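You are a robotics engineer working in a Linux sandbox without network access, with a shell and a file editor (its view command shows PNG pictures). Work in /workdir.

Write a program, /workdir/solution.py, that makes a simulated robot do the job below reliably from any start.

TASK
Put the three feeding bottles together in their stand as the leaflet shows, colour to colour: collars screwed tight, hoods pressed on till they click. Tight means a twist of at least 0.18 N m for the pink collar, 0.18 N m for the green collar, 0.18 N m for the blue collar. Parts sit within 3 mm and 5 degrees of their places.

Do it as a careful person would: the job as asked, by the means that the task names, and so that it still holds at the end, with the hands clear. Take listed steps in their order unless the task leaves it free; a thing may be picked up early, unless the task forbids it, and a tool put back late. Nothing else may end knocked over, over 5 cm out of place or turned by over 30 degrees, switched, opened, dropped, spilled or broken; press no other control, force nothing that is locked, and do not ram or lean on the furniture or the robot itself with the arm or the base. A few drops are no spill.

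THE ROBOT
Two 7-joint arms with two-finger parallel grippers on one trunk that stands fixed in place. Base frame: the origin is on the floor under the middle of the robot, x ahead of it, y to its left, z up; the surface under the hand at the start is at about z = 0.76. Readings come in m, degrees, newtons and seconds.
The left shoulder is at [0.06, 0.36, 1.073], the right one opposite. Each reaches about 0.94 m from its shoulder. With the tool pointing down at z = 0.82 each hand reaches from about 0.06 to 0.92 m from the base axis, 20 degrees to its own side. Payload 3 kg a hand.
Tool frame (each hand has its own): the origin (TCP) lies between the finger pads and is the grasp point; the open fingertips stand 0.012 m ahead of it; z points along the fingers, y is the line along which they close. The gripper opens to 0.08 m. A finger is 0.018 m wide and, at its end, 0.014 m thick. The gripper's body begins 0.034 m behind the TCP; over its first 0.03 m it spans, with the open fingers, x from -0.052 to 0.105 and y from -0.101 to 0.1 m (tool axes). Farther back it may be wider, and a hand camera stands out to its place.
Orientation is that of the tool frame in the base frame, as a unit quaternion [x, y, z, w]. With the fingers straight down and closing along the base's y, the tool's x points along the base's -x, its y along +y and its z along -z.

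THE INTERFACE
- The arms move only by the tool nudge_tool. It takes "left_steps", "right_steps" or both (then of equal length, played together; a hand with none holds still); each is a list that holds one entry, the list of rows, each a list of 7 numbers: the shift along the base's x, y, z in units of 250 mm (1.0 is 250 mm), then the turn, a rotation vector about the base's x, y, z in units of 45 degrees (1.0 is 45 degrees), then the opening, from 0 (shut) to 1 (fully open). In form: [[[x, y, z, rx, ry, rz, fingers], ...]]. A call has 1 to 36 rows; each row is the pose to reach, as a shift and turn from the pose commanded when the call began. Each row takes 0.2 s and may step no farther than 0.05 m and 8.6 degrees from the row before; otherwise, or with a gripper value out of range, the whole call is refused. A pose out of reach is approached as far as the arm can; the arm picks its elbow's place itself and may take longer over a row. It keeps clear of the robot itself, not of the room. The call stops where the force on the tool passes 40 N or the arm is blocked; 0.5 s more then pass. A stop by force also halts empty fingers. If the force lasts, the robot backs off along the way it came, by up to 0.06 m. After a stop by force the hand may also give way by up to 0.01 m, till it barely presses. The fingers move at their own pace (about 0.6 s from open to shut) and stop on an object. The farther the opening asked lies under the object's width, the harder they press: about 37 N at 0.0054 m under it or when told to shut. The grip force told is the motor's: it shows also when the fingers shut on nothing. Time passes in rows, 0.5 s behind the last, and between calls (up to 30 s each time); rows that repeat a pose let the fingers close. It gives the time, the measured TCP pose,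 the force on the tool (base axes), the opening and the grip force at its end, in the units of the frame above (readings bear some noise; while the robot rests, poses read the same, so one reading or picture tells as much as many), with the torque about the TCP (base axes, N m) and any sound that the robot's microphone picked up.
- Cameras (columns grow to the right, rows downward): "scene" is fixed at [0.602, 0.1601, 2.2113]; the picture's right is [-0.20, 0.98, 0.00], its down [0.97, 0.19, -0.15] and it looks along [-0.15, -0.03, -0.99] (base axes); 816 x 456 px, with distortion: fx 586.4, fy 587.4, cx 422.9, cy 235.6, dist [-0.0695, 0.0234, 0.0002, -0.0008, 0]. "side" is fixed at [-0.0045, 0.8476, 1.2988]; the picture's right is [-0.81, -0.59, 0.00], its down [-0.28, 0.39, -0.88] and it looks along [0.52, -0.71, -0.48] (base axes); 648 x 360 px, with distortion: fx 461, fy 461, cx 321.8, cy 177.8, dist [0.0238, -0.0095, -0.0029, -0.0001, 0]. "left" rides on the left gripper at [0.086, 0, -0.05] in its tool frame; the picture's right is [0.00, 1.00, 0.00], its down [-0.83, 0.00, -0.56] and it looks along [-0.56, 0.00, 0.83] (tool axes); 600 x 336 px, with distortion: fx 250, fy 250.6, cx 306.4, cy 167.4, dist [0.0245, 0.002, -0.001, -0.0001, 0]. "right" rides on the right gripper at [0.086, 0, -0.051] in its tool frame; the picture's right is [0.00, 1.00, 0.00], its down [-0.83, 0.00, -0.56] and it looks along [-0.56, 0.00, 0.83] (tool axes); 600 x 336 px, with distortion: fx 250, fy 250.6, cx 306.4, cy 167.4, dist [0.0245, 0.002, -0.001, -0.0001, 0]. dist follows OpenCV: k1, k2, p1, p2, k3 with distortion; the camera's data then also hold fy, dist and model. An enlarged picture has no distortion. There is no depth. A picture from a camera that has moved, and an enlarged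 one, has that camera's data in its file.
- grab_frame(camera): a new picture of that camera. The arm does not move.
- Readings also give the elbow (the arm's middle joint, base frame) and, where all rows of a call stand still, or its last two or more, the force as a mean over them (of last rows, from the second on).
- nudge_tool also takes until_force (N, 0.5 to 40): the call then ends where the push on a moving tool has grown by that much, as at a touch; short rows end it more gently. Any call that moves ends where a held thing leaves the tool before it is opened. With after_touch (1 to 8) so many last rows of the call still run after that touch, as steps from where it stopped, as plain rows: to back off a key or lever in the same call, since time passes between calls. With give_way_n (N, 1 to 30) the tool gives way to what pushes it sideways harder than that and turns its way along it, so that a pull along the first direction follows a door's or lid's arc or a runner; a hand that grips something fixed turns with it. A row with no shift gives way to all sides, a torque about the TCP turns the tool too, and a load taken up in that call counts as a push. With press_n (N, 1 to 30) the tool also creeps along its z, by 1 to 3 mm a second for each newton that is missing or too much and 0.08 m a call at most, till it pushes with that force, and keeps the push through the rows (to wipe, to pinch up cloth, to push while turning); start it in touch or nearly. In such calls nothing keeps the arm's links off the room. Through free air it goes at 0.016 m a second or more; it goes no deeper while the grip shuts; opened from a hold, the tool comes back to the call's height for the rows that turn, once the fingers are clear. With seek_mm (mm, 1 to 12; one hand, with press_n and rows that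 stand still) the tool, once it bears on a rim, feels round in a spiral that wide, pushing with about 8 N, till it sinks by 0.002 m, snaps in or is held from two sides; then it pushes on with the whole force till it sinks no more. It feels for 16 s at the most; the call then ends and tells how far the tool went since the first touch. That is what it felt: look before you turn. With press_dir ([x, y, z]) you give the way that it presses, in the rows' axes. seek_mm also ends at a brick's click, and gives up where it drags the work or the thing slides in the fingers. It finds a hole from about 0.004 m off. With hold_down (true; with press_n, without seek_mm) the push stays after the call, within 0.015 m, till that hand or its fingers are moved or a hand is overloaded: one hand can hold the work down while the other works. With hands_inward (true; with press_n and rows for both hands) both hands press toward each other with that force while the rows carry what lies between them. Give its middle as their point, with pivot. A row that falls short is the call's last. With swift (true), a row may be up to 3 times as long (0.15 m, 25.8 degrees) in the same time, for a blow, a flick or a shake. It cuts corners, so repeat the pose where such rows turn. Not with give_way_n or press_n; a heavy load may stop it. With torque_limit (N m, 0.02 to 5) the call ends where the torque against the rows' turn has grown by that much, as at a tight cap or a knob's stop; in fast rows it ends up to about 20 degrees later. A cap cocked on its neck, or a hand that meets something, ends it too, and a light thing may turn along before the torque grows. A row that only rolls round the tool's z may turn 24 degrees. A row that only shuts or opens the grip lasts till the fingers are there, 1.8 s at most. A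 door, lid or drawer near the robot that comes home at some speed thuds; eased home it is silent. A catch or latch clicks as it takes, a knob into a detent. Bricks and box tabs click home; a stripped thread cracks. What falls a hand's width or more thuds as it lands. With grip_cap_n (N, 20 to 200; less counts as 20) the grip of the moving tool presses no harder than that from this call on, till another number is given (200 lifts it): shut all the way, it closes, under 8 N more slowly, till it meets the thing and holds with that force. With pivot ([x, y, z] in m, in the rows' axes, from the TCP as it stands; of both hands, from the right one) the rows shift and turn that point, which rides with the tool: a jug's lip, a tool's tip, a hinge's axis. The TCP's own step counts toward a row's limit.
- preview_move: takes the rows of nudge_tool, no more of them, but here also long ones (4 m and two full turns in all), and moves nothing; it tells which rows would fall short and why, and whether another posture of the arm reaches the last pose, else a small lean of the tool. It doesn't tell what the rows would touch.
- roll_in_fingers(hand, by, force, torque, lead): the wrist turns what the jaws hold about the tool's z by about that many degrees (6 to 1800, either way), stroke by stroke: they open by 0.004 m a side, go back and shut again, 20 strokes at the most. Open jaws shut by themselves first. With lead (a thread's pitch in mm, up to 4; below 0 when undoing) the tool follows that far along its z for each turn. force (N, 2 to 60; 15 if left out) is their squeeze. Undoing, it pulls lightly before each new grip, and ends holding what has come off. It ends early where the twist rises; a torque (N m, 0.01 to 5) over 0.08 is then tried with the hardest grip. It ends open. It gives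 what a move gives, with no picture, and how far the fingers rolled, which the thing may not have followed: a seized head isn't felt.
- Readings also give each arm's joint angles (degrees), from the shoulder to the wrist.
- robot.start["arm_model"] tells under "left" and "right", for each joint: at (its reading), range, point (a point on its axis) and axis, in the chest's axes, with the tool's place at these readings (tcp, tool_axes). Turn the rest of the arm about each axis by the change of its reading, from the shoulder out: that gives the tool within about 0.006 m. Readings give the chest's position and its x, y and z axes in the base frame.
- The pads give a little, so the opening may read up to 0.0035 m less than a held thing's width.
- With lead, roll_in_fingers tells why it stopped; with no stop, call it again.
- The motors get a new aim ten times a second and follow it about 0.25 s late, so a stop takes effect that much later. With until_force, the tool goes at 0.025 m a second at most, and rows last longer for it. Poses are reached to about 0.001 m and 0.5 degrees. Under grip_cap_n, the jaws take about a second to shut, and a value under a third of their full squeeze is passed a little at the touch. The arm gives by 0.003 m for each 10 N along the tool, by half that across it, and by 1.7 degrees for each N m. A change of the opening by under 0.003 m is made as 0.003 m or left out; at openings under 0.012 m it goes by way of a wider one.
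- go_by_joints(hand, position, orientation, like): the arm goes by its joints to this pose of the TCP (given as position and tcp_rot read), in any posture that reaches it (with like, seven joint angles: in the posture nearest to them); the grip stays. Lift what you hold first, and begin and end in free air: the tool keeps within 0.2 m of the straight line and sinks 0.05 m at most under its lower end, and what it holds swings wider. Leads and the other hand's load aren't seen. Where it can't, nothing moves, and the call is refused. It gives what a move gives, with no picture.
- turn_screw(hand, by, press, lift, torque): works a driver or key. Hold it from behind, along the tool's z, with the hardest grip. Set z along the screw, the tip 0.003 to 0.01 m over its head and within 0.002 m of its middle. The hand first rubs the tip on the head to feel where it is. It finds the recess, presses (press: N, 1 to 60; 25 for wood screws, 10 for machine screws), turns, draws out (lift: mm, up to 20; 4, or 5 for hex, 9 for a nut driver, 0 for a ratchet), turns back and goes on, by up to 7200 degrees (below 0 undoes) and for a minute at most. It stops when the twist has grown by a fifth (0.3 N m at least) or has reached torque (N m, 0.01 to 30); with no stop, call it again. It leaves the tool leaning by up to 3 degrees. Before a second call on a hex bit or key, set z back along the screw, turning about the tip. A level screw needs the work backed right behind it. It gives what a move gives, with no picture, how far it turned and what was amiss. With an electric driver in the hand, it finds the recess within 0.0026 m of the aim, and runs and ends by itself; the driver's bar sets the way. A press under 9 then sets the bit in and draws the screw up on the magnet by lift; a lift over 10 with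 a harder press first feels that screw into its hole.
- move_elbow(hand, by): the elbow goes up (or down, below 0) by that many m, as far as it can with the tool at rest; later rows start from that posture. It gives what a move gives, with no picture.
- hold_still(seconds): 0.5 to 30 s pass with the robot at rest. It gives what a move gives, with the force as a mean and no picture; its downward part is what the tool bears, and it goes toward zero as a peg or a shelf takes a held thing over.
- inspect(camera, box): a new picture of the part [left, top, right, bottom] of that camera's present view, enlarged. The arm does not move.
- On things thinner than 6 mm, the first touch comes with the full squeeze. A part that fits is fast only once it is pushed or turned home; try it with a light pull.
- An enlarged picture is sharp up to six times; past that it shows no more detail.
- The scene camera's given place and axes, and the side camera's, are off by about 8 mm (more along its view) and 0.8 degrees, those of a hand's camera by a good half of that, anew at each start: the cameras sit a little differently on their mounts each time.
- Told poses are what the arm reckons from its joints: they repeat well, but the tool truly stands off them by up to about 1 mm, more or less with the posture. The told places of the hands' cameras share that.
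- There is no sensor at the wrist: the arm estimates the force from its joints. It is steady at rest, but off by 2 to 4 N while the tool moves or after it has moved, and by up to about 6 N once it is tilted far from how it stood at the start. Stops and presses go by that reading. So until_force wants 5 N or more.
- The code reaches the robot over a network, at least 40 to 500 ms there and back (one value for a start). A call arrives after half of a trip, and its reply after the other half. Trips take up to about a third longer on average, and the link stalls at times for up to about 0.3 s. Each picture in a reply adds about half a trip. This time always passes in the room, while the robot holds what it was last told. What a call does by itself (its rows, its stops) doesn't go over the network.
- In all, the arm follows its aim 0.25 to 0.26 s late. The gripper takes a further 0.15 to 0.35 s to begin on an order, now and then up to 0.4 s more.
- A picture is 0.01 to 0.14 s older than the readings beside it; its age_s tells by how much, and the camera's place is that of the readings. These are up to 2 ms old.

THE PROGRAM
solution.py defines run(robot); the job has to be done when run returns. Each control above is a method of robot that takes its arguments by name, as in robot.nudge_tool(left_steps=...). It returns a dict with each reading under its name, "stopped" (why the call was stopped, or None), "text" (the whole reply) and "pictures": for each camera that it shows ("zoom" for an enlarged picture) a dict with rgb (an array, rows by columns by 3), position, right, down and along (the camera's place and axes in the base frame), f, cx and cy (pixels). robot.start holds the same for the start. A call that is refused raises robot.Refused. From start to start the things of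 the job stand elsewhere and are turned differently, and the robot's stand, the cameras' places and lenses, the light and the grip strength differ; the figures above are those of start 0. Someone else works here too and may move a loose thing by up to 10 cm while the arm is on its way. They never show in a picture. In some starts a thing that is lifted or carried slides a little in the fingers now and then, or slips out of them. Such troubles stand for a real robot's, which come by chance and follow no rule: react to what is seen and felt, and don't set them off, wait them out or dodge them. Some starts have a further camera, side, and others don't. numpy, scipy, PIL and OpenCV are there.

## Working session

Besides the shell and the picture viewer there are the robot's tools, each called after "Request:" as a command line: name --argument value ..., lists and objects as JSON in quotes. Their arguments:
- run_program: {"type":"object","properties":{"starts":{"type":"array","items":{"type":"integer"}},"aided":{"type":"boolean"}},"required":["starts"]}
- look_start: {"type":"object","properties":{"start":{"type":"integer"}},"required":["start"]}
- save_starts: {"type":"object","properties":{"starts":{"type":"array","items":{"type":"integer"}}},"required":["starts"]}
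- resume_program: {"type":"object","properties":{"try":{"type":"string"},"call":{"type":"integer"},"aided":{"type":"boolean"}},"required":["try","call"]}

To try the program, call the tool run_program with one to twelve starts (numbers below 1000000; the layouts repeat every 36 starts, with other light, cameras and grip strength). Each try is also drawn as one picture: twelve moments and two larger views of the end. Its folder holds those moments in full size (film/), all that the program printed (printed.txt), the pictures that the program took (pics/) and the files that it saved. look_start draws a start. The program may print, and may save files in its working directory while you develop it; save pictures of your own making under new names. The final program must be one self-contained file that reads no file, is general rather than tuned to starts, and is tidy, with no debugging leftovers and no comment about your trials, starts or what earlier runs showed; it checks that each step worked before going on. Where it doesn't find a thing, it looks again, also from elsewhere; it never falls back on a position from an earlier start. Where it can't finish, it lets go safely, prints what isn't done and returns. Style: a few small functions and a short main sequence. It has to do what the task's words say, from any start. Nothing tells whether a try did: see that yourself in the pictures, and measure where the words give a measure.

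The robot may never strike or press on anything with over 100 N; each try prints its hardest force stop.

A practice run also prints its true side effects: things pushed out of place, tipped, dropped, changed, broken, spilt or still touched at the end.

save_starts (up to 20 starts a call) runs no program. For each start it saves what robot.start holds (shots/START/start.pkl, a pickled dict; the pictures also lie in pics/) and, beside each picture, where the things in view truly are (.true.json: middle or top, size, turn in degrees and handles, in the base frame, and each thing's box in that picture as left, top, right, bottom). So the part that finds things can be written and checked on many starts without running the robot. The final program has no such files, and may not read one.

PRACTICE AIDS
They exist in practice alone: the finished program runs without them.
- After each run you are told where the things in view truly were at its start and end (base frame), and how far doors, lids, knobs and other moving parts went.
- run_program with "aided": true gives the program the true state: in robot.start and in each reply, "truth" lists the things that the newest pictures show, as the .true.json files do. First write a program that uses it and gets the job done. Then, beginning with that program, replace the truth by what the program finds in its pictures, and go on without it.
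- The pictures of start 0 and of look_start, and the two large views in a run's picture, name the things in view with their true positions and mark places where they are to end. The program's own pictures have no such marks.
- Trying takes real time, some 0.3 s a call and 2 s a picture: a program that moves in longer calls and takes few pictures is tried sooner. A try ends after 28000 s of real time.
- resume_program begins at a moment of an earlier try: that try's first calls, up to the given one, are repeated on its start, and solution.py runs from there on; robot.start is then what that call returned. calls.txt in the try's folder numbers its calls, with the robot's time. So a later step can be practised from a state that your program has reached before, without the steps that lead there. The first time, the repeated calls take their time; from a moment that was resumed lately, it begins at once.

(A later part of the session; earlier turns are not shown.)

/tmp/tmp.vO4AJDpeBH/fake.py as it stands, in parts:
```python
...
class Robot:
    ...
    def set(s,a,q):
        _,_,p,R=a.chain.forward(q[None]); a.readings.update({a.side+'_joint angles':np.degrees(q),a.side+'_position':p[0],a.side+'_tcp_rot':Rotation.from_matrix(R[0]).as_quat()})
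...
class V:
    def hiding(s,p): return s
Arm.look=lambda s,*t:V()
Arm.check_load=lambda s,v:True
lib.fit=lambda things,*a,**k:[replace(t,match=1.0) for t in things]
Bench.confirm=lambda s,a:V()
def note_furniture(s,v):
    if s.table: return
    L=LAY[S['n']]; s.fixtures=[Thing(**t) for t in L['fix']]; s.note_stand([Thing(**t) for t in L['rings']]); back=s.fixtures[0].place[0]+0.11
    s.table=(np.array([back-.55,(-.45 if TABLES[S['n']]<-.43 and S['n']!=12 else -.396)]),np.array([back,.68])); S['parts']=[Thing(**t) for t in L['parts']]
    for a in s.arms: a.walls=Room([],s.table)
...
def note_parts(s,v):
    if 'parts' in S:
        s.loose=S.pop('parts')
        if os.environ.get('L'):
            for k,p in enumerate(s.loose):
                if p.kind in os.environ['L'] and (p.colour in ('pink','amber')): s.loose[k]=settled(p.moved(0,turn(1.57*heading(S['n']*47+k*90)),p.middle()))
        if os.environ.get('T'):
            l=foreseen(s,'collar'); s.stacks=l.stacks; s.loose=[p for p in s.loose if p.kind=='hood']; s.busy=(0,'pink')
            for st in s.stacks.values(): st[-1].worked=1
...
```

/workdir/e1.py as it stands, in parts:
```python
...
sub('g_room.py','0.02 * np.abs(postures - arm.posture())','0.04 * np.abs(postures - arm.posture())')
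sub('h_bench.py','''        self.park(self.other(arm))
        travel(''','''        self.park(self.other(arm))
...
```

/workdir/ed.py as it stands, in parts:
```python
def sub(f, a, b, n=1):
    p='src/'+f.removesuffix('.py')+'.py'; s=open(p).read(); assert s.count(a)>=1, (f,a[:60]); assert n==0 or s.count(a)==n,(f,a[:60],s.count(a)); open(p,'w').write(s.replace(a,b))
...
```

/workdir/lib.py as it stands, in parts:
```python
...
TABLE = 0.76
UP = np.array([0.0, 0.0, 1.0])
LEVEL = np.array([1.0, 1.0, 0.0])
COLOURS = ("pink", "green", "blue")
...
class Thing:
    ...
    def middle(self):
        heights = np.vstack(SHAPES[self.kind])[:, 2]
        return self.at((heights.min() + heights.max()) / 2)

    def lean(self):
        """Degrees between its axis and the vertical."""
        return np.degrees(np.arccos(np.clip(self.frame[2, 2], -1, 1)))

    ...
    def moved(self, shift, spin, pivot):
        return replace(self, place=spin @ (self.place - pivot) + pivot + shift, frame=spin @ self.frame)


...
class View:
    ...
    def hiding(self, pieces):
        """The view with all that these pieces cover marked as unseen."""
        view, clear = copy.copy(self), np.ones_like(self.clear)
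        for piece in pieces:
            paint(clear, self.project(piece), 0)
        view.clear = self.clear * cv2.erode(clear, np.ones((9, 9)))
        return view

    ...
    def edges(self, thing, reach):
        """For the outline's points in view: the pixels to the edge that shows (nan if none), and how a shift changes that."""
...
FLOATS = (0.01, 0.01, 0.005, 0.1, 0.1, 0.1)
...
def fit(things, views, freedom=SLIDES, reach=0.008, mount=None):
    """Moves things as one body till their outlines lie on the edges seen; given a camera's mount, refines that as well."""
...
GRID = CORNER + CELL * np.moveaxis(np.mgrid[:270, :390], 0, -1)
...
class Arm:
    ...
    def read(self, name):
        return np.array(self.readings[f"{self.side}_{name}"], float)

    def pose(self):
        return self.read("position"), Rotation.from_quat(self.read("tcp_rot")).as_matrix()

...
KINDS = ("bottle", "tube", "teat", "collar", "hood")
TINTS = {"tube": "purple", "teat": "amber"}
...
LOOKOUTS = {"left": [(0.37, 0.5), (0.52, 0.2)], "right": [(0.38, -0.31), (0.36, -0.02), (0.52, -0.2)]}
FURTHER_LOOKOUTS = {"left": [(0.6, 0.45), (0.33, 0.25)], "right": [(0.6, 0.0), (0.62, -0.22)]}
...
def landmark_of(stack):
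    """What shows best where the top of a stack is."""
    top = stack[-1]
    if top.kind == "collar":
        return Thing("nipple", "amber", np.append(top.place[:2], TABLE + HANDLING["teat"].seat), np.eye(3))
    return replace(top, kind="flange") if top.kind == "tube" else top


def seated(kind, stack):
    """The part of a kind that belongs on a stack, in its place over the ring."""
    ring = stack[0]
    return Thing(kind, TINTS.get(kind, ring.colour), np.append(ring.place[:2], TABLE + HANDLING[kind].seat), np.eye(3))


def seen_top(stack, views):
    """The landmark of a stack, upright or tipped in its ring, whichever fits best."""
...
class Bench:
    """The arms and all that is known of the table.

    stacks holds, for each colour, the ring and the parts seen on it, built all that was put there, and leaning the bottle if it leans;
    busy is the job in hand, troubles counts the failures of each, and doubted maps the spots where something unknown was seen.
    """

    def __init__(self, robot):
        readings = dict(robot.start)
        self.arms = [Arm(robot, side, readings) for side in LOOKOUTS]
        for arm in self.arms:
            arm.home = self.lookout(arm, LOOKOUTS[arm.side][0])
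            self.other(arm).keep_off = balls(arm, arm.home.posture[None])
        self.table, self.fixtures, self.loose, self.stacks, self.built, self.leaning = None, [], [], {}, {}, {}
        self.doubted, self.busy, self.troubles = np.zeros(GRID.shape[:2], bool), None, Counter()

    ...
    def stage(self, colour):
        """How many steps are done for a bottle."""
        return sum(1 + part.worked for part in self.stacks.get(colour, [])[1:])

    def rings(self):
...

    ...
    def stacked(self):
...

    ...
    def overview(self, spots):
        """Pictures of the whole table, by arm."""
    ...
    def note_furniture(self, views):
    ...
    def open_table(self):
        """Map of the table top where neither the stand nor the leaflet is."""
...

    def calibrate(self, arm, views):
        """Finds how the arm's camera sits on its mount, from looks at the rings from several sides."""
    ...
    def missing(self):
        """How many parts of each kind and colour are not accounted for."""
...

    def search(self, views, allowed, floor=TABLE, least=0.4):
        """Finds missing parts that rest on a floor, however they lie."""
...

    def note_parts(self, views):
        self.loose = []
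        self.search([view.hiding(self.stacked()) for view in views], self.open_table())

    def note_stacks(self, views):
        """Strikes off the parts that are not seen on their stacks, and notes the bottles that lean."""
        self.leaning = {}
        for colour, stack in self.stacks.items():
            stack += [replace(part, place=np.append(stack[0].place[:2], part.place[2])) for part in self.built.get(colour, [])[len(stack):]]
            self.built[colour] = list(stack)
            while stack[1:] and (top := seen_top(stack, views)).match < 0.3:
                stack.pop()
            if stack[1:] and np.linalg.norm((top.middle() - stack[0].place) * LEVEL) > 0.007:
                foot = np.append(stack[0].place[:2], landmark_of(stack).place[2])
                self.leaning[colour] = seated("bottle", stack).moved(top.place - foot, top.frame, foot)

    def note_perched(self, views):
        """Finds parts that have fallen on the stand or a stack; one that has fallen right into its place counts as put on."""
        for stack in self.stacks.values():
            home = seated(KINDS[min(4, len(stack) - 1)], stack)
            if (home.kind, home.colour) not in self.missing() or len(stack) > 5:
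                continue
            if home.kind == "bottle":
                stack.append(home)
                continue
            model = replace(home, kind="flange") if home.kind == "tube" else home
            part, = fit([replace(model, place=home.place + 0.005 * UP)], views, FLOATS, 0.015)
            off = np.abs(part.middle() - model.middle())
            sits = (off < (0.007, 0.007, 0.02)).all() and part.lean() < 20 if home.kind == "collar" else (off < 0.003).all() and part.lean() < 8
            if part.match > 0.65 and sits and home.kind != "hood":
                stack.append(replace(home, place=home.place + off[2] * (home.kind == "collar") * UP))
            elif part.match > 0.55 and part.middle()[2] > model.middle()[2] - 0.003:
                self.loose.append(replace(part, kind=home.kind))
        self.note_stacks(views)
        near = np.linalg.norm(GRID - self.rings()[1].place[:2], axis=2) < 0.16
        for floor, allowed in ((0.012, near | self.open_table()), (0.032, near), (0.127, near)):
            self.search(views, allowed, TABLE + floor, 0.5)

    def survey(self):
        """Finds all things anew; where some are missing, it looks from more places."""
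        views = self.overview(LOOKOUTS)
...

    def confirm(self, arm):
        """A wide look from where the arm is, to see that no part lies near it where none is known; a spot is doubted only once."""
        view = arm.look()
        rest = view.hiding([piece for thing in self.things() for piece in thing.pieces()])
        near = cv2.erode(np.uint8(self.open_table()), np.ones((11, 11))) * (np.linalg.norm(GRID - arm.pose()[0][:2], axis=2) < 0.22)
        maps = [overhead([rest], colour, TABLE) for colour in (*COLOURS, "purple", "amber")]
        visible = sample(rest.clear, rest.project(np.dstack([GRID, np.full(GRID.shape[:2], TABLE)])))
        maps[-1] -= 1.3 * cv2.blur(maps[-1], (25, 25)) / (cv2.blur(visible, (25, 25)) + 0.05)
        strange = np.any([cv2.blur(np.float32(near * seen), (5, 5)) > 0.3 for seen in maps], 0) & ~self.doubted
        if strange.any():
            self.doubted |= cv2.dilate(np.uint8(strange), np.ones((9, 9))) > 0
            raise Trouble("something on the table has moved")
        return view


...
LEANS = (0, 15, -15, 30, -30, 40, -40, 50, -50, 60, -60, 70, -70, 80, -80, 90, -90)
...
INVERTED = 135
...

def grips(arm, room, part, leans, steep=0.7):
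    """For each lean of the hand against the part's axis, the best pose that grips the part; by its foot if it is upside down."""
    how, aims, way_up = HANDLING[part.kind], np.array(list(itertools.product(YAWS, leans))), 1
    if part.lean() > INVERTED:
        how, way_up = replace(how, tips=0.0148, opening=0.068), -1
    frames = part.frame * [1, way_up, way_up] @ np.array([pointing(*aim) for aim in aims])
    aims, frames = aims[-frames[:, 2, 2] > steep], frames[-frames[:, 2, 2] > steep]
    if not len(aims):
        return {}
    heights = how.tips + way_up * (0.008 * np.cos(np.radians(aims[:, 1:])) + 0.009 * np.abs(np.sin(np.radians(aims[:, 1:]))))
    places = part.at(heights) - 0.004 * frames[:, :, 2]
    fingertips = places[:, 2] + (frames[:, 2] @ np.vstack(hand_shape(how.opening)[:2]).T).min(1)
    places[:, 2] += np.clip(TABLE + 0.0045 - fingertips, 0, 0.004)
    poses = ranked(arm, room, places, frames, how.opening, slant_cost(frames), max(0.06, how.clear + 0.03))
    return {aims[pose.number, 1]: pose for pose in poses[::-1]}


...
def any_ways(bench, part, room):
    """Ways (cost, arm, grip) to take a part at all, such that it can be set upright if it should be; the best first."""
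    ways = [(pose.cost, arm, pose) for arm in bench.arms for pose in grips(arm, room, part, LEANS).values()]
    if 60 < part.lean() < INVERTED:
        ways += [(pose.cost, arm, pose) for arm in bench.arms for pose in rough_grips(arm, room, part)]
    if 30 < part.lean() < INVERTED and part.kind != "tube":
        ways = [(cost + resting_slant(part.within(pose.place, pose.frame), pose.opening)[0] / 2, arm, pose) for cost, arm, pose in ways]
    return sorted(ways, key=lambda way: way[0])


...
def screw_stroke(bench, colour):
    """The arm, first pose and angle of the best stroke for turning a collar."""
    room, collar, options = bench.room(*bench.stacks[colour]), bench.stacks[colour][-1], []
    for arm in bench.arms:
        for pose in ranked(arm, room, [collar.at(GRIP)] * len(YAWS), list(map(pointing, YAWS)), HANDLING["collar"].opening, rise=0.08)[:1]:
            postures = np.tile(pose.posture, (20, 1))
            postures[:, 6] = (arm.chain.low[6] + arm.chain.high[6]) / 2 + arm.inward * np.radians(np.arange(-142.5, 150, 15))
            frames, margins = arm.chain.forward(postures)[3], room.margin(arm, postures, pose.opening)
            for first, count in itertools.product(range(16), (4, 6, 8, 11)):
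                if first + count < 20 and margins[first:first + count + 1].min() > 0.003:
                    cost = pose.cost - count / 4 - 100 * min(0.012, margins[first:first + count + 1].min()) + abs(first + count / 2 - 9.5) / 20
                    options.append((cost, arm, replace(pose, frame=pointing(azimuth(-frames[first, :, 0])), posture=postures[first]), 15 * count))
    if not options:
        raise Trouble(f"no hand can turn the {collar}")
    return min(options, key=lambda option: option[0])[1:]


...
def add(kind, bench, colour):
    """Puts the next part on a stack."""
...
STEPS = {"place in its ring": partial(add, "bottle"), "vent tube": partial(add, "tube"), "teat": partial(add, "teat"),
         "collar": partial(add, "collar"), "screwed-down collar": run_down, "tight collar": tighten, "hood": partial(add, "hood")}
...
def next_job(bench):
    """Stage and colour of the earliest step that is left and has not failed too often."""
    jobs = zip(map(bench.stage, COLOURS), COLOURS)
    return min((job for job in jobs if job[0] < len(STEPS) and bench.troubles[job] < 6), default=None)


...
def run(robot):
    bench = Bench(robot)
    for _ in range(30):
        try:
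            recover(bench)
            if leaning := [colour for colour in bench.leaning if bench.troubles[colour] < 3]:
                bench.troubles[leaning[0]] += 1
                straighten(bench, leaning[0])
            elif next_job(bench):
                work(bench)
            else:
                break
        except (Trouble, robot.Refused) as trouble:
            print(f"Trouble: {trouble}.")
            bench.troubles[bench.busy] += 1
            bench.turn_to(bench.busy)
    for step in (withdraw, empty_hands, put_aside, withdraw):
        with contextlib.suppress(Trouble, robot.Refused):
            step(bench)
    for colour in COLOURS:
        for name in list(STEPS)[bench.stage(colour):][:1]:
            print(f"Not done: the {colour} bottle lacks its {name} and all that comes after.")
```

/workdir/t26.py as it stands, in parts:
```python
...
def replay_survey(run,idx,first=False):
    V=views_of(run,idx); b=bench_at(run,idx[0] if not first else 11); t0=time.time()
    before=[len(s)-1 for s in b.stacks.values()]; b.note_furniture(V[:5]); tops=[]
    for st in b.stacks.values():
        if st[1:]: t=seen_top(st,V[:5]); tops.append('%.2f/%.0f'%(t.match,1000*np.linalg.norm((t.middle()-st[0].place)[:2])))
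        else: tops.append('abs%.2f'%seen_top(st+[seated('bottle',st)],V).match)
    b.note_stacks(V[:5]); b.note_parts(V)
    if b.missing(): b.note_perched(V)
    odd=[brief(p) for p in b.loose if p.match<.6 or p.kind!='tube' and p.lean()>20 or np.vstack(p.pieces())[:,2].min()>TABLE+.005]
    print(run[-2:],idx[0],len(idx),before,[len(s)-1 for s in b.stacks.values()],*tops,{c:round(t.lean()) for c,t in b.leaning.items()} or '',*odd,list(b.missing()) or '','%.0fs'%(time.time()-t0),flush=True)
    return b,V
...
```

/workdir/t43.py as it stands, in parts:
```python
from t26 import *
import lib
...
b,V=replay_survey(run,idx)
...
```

```bash
cd /workdir && python3 - <<'E'
from ed import sub, between
s=open('src/h_bench.py').read()
a=s.index('    def note_parts'); b=s.index('    def confirm')
s=s[:a]+'''    def note_parts(self, views):
        self.loose = [part for part in self.loose if part.place[2] > TABLE + 0.1]
        self.search([view.hiding(self.stacked()) for view in views], self.open_table())

    def note_fallen(self, stack, views):
        """Tells whether the next part has fallen on a stack; if right into its place, it counts as put on."""
        home = seated(KINDS[len(stack) - 1], stack)
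        model = replace(home, kind="flange") if home.kind == "tube" else home
        part, = fit([replace(model, place=home.place + 0.005 * UP)], views, FLOATS, 0.015)
        off, on_top = np.abs(part.middle() - model.middle()), part.match > 0.55 and part.middle()[2] > model.middle()[2] - 0.003
        sits = (off < (0.007, 0.007, 0.02)).all() and part.lean() < 20 if home.kind == "collar" else (off < 0.003).all() and part.lean() < 8
        if on_top and part.match > 0.65 and sits and home.kind != "hood":
            stack.append(replace(home, place=home.place + off[2] * (home.kind == "collar") * UP))
        elif on_top:
            self.loose.append(replace(part, kind=home.kind))
        return on_top

    def note_stack(self, colour, views):
        """Strikes off the parts that are not seen on a stack, and notes if its bottle leans or, once screwed up, is gone."""
        stack = self.stacks[colour]
        stack += [replace(part, place=np.append(stack[0].place[:2], part.place[2])) for part in self.built.get(colour, [])[len(stack):]]
        self.built[colour] = list(stack)
        while stack[1:] and (top := seen_top(stack, views)).match < 0.3:
            if stack[-1].kind in ("tube", "collar") and self.note_fallen(stack, views):
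                return
            if any(part.worked for part in stack):
                return self.gone.add(colour)
            stack.pop()
        if stack[1:] and np.linalg.norm((top.middle() - stack[0].place) * LEVEL) > 0.007:
            foot = np.append(stack[0].place[:2], landmark_of(stack).place[2])
            self.leaning[colour] = seated("bottle", stack).moved(top.place - foot, top.frame, foot)

    def note_perched(self, views):
        """Finds parts that have fallen on the stand or a stack."""
        for colour, stack in self.stacks.items():
            if not stack[1:] and ("bottle", colour) in self.missing():
                stack.append(seated("bottle", stack))
                self.note_stack(colour, views)
            elif 1 < len(stack) < 6 and (KINDS[len(stack) - 1], TINTS.get(KINDS[len(stack) - 1], colour)) in self.missing():
                self.note_fallen(stack, views)
        near = np.linalg.norm(GRID - self.rings()[1].place[:2], axis=2) < 0.16
        for floor, allowed in ((0.012, near | self.open_table()), (0.032, near), (0.127, near)):
            self.search(views, allowed, TABLE + floor, 0.5)

    def survey(self):
        """Finds all things anew; where some are missing, it looks from more places."""
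        views = self.overview(LOOKOUTS)
        self.note_furniture(sum(views.values(), []))
        for arm in self.arms[::-1]:
            if not arm.mount.any():
                self.calibrate(arm, views[arm])
        views, self.loose, self.leaning, self.gone = sum(views.values(), []), [], {}, set()
        self.note_furniture(views)
        for colour in COLOURS:
            self.note_stack(colour, views)
        self.note_parts(views)
        if self.missing() or self.arms[0].whim:
            views += sum(self.overview(FURTHER_LOOKOUTS).values(), [])
            self.note_parts(views)
        if self.missing():
            self.note_perched(views)

'''+s[b:]
open('src/h_bench.py','w').write(s)
sub('h_bench.py',"self.doubted, self.busy, self.troubles = np.zeros(GRID.shape[:2], bool), None, Counter()","self.gone, self.doubted, self.busy, self.troubles = set(), np.zeros(GRID.shape[:2], bool), None, Counter()")
sub('h_bench.py',"""built all that was put there, and leaning the bottle if it leans;
""","""built all that was put there, and leaning the bottle if it leans;
    gone holds the colours of screwed-up bottles that are no longer seen in their rings;
""")
sub('m_main.py',"if job[0] < len(STEPS) and bench.troubles[job] < 6)","if job[0] < len(STEPS) and bench.troubles[job] < 6 and job[1] not in bench.gone)")
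sub('m_main.py',"""    for colour in COLOURS:
        for name in list(STEPS)[bench.stage(colour):][:1]:
            print(f"Not done: the {colour} bottle lacks its {name} and all that comes after.")""","""    for colour in COLOURS:
        if colour in bench.gone or colour in bench.leaning:
            print(f"Not done: the {colour} bottle does not stand upright in its ring.")
        for name in list(STEPS)[bench.stage(colour):][:1]:
            print(f"Not done: the {colour} bottle lacks its {name} and all that comes after.")""")
sub('m_main.py',"""    for arm in bench.arms:
        if arm.load:
            with contextlib""","""    for arm in bench.arms * 3:
        if arm.load:
            with contextlib""")
sub('i_plan.py','''def grips(arm, room, part, leans, steep=0.7):
    """For each lean of the hand against the part's axis, the best pose that grips the part; by its foot if it is upside down."""''','''def grips(arm, room, part, leans, steep=0.7, shy=0.0):
    """For each lean of the hand against the part's axis, the best pose that grips the part; by its foot if it is upside down.

    steep is how nearly down the fingers must point, and shy how much less deep than usual they reach.
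    """''')
sub('i_plan.py',"heights = how.tips + way_up * (0.008","heights = how.tips + way_up * (shy + 0.008")
sub('i_plan.py',"""    if 60 < part.lean() < INVERTED:
        ways +=""","""    if not ways and part.kind != "tube" and not 30 < part.lean() < INVERTED:
        ways = [(pose.cost + 2, arm, pose) for arm in bench.arms for pose in grips(arm, room, part, LEANS, shy=0.007).values()]
    if 60 < part.lean() < INVERTED:
        ways +=""")
E
./build.sh lib.py
python3 - <<'E'
import re
s=open('/workdir/t26.py').read()
s=s.replace("b.note_stacks(V[:5]); b.note_parts(V)","b.loose=[]; [b.note_stack(c,V[:5]) for c in COLOURS]; b.note_parts(V)").replace("*odd,","b.gone or '',*odd,")
open('/workdir/t26.py','w').write(s)
s=open('/workdir/fake.py').read()
s=s.replace("    def hiding(s,p): return s\n","    def hiding(s,p): return s\n    def edges(s,t,r): return [[0]*99]\n")
s=s.replace("    if 'parts' in S:\n        s.loose=S.pop('parts')","    s.loose=S.get('keep',[])\n    if 'parts' in S:\n        s.loose=S.pop('parts')")
s=s.replace("def note_furniture(s,v):\n","def note_furniture(s,v):\n    if s.loose or not s.table: S['keep']=s.loose\n")
open('/workdir/fake.py','w').write(s)
E
python3 t43.py 1013 169 173 blue collar | tail -1; R=036 timeout 560 python3 t26.py 1012 1016 1015 1019:5,6,7,8 1008 | cut -c1-190
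```

```text
bco(493,4,16)4°0.90 [(np.float64(5.3), 'right', array([0.494, 0.003, 0.792]), array([ 0.01,  0.32, -0.95])), (np.float64(6.0), 'left', array([0.495, 0.002, 0.793]), array([-0.45,  0.49, -0.74])), (np.float64(6.1), 'right', array([0.495, 0.002, 0.793]), array([-0.45,  0.49, -0.74]))]
12 0 5 [0, 0, 0] [0, 0, 0] abs0.00 abs0.00 abs0.00    8s
12 15 9 [0, 0, 0] [0, 0, 1] abs0.00 abs0.00 abs0.91    11s
12 59 5 [1, 2, 2] [1, 2, 2] 0.96/2 0.84/2 0.84/1    3s
12 84 9 [2, 3, 3] [3, 3, 3] 0.08/3 0.87/2 0.84/1    6s
12 93 9 [1, 3, 3] [1, 3, 3] 0.42/2 0.86/2 0.81/1   te(464,39,147)1°0.91 [('tube', 'purple')] 9s
12 102 9 [1, 3, 3] [1, 3, 3] 0.43/2 0.89/2 0.93/2   te(464,39,146)1°0.90 [('tube', 'purple')] 9s
12 111 9 [1, 3, 3] [1, 3, 3] 0.42/2 0.85/2 0.78/1   te(464,39,146)0°0.90 [('tube', 'purple')] 10s
12 120 9 [1, 3, 3] [1, 3, 3] 0.42/2 0.88/2 0.85/1   te(464,39,147)0°0.89 [('tube', 'purple')] 9s
12 129 9 [1, 3, 3] [1, 3, 3] 0.42/2 0.88/2 0.84/1   te(464,39,146)0°0.89 [('tube', 'purple')] 10s
12 140 9 [1, 3, 3] [1, 3, 3] 0.40/2 0.88/2 0.84/2   te(464,39,147)0°0.88 [('tube', 'purple')] 9s
12 158 9 [1, 3, 4] [1, 3, 4] 0.35/3 0.80/3 0.52/2   te(464,39,146)0°0.95 [('tube', 'purple')] 11s
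12 190 9 [1, 4, 5] [1, 4, 5] 0.39/2 0.98/1 0.72/1   te(464,39,146)0°0.91 [('tube', 'purple')] 8s
12 204 9 [1, 5, 5] [1, 5, 5] 0.33/2 0.75/1 0.73/1   te(464,39,146)0°0.91 [('tube', 'purple')] 7s
16 0 5 [0, 0, 0] [0, 0, 0] abs0.02 abs0.02 abs0.00    9s
16 13 5 [0, 0, 0] [0, 0, 0] abs0.02 abs0.02 abs0.00    9s
16 63 5 [2, 2, 1] [2, 2, 1] 0.99/1 1.00/1 0.95/1    4s
16 78 9 [2, 2, 2] [3, 2, 2] 0.04/3 0.94/1 0.99/1    6s
16 87 9 [1, 2, 2] [1, 2, 2] 0.40/0 0.95/1 0.98/1   te(648,17,145)0°0.97 [('tube', 'purple')] 10s
16 96 9 [1, 2, 2] [1, 2, 2] 0.39/0 0.97/1 0.99/1   te(648,17,145)0°0.97 [('tube', 'purple')] 9s
16 105 9 [1, 2, 2] [1, 2, 2] 0.41/0 0.96/1 0.99/1   te(648,17,145)0°0.98 [('tube', 'purple')] 10s
16 114 9 [1, 2, 2] [1, 2, 2] 0.42/0 0.97/1 0.99/1   te(648,17,145)0°0.97 [('tube', 'purple')] 10s
16 123 9 [1, 2, 2] [1, 2, 2] 0.40/0 0.98/1 0.99/1   te(648,17,145)0°0.96 [('tube', 'purple')] 10s
16 132 9 [1, 2, 2] [1, 2, 2] 0.38/0 0.97/1 0.99/1   te(648,17,145)0°0.97 [('tube', 'purple')] 9s
16 153 9 [1, 3, 3] [1, 3, 3] 0.41/0 0.92/1 0.85/1   te(648,17,145)0°0.97 [('tube', 'purple')] 9s
16 184 9 [1, 5, 5] [1, 5, 5] 0.39/1 0.70/1 0.76/1   te(648,17,145)0°0.95 [('tube', 'purple')] 8s
15 0 5 [0, 0, 0] [0, 0, 0] abs0.00 abs0.00 abs0.01    10s
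15 13 5 [0, 0, 0] [0, 0, 0] abs0.00 abs0.00 abs0.02   bbo(417,278,29)89°0.81  9s
15 47 5 [2, 1, 1] [2, 1, 1] 0.92/3 0.89/1 0.95/2    5s
15 76 5 [3, 2, 2] [3, 2, 2] 0.88/3 0.82/2 0.99/2    4s
15 95 9 [3, 3, 3] [4, 3, 3] 0.44/2 0.83/3 0.71/1    7s
15 111 5 [4, 4, 3] [4, 4, 3] 0.60/2 0.56/1 0.80/1    2s
15 118 9 [4, 4, 3] [4, 4, 3] 0.60/2 0.56/1 0.74/2    3s
15 132 5 [4, 4, 4] [4, 4, 4] 0.62/1 0.51/1 0.66/2    4s
15 147 9 [4, 4, 4] [4, 4, 4] 0.00/0 1.00/0 0.94/1   bho(522,117,151)0°0.68  4s
15 156 9 [1, 4, 4] [1, 4, 4] 0.32/1 1.00/0 0.91/1   bho(522,117,151)5°0.98 [('tube', 'purple'), ('teat', 'amber'), ('collar', 'blue')] 11s
15 170 9 [0, 4, 4] [0, 4, 4] abs0.02 1.00/0 0.95/1   [('tube', 'purple'), ('teat', 'amber'), ('collar', 'blue'), ('hood', 'blue')] 9s
15 181 9 [0, 4, 4] [0, 4, 4] abs0.03 1.00/1 0.91/1   [('tube', 'purple'), ('teat', 'amber'), ('collar', 'blue'), ('hood', 'blue')] 10s
15 192 9 [0, 4, 4] [0, 4, 4] abs0.02 0.99/0 0.92/1   [('tube', 'purple'), ('teat', 'amber'), ('collar', 'blue'), ('hood', 'blue')] 11s
15 203 9 [0, 4, 4] [0, 4, 4] abs0.02 1.00/1 0.94/1   [('tube', 'purple'), ('teat', 'amber'), ('collar', 'blue'), ('hood', 'blue')] 11s
15 214 9 [0, 4, 4] [0, 4, 4] abs0.03 1.00/1 0.94/1   [('tube', 'purple'), ('teat', 'amber'), ('collar', 'blue'), ('hood', 'blue')] 10s
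15 225 9 [0, 4, 4] [0, 4, 4] abs0.02 1.00/0 0.91/1   [('tube', 'purple'), ('teat', 'amber'), ('collar', 'blue'), ('hood', 'blue')] 10s
15 236 9 [0, 4, 4] [0, 4, 4] abs0.03 1.00/0 0.93/1   [('tube', 'purple'), ('teat', 'amber'), ('collar', 'blue'), ('hood', 'blue')] 11s
15 247 9 [0, 4, 4] [0, 4, 4] abs0.00 1.00/1 0.92/1   [('tube', 'purple'), ('teat', 'amber'), ('collar', 'blue'), ('hood', 'blue')] 12s
15 258 9 [0, 4, 4] [0, 4, 4] abs0.03 1.00/1 0.92/1   [('tube', 'purple'), ('teat', 'amber'), ('collar', 'blue'), ('hood', 'blue')] 12s
15 269 9 [0, 4, 4] [0, 4, 4] abs0.03 1.00/1 0.91/1   [('tube', 'purple'), ('teat', 'amber'), ('collar', 'blue'), ('hood', 'blue')] 11s
15 280 9 [0, 4, 4] [0, 4, 4] abs0.02 1.00/1 0.93/1   [('tube', 'purple'), ('teat', 'amber'), ('collar', 'blue'), ('hood', 'blue')] 11s
15 291 9 [0, 4, 4] [0, 4, 4] abs0.02 1.00/0 0.91/1   [('tube', 'purple'), ('teat', 'amber'), ('collar', 'blue'), ('hood', 'blue')] 11s
15 300 9 [0, 4, 4] [0, 4, 4] abs0.02 1.00/0 0.91/1   [('tube', 'purple'), ('teat', 'amber'), ('collar', 'blue'), ('hood', 'blue')] 11s
15 309 9 [0, 4, 4] [0, 4, 4] abs0.02 0.99/0 0.94/1   [('tube', 'purple'), ('teat', 'amber'), ('collar', 'blue'), ('hood', 'blue')] 11s
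15 318 9 [0, 4, 4] [0, 4, 4] abs0.02 1.00/1 0.95/1   [('tube', 'purple'), ('teat', 'amber'), ('collar', 'blue'), ('hood', 'blue')] 11s
15 327 9 [0, 4, 4] [0, 4, 4] abs0.00 1.00/1 0.93/1   [('tube', 'purple'), ('teat', 'amber'), ('collar', 'blue'), ('hood', 'blue')] 11s
15 336 9 [0, 4, 4] [0, 4, 4] abs0.03 1.00/1 0.94/1   [('tube', 'purple'), ('teat', 'amber'), ('collar', 'blue'), ('hood', 'blue')] 11s
15 345 9 [0, 4, 4] [0, 4, 4] abs0.03 0.99/0 0.92/1   [('tube', 'purple'), ('teat', 'amber'), ('collar', 'blue'), ('hood', 'blue')] 11s
15 354 9 [0, 4, 4] [0, 4, 4] abs0.03 1.00/0 0.93/1   [('tube', 'purple'), ('teat', 'amber'), ('collar', 'blue'), ('hood', 'blue')] 11s
15 363 9 [0, 4, 4] [0, 4, 4] abs0.03 1.00/0 0.91/1   [('tube', 'purple'), ('teat', 'amber'), ('collar', 'blue'), ('hood', 'blue')] 9s
19 85 5 [2, 3, 3] [2, 3, 3] 0.80/3 0.71/3 0.75/0   gho(629,-170,26)83°0.66  4s
19 97 5 [3, 3, 3] [3, 3, 3] 0.83/3 0.73/3 0.75/0    4s
19 112 5 [3, 4, 4] [3, 4, 4] 0.83/3 0.60/2 0.59/2    3s
19 128 5 [4, 4, 4] [4, 4, 4] 0.93/2 0.92/1 0.78/2    3s
08 0 5 [0, 0, 0] [0, 0, 0] abs0.00 abs0.00 abs0.05    8s
08 23 5 [1, 1, 0] [1, 1, 0] 0.99/1 0.96/1 abs0.05   pbo(476,355,28)92°0.99  5s
08 34 9 [1, 1, 0] [1, 1, 0] 0.98/1 0.94/1 abs0.04    8s
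```

```bash
cd /workdir; ls; cat mk.sh build.sh fk.sh; wc -l src/*
```

```text
a1.txt
a2.txt
build.sh
ctx.sh
dev_drop.py
dev_log.py
dev_resume.py
dev_stop.py
dev_survey.py
devlib.py
e1.py
ed.py
exp.py
f0.txt
fake.py
fk.sh
fk_all.txt
layouts.pkl
layouts.py
layouts2.py
lib.py
mk.sh
mkdrop.sh
mont.py
offline.py
pic.py
pics
replay.py
resume.py
runs
sh.sh
shots
solution.py
src
src_bak_030
src_bak_033
src_bak_034
src_bak_1530
src_bak_1730
start0
stats.py
t1.py
t10.py
t11.py
t12.py
t13.py
t14.py
t15.py
t16.py
t17.py
t18.py
t19.py
t2.py
t20.py
t21.py
t22.py
t23.py
t24.py
t25.py
t26.py
t27.py
t28.py
t29.py
t29b.py
t3.py
t30.py
t31.py
t32.py
t33.py
t34.py
t35.py
t36.py
t37.py
t38.py
t39.py
t4.py
t40.py
t41.py
t42.py
t43.py
t5.py
t6.py
t7.py
t8.py
t9.py
tables.pkl
tr.sh
truth.py
v
#!/bin/sh
# mk.sh [RUN CALL]: dev build; with RUN CALL resumes there and runs dev_stop.py
./build.sh lib.py
if [ -n "$1" ]; then (cat lib.py dev_log.py; python3 resume.py $1 $2; cat dev_resume.py dev_stop.py) > solution.py; else cat lib.py dev_log.py > solution.py; fi
python3 -c "import solution"
#!/bin/sh
# concatenates src/*.py into $1
python3 - "$1" <<'PY'
import glob,sys
open(sys.argv[1],'w').write('\n\n\n'.join(open(f).read().strip('\n') for f in sorted(glob.glob('/workdir/src/*.py')))+'\n')
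PY
#!/bin/sh
# fk.sh layouts... (T=1 for tightening only); works on a copy of lib.py
export OMP_NUM_THREADS=1 OPENBLAS_NUM_THREADS=1 PYTHONPATH=/workdir:$PYTHONPATH
d=$(mktemp -d); cp lib.py fake.py $d
printf '%s\n' "$@" | xargs -P${P:-2} -n3 python3 $d/fake.py 2>&1 | sed -u "s/'work', //; s/, 'travel'//; s/'//g"
   47 src/a_head.py
   79 src/b_shapes.py
  146 src/c_view.py
  104 src/d_find.py
   70 src/e_chain.py
  163 src/f_arm.py
  180 src/g_room.py
  239 src/h_bench.py
  233 src/i_plan.py
  244 src/j_skills.py
  117 src/k_screw.py
   64 src/m_main.py
 1686 total
```

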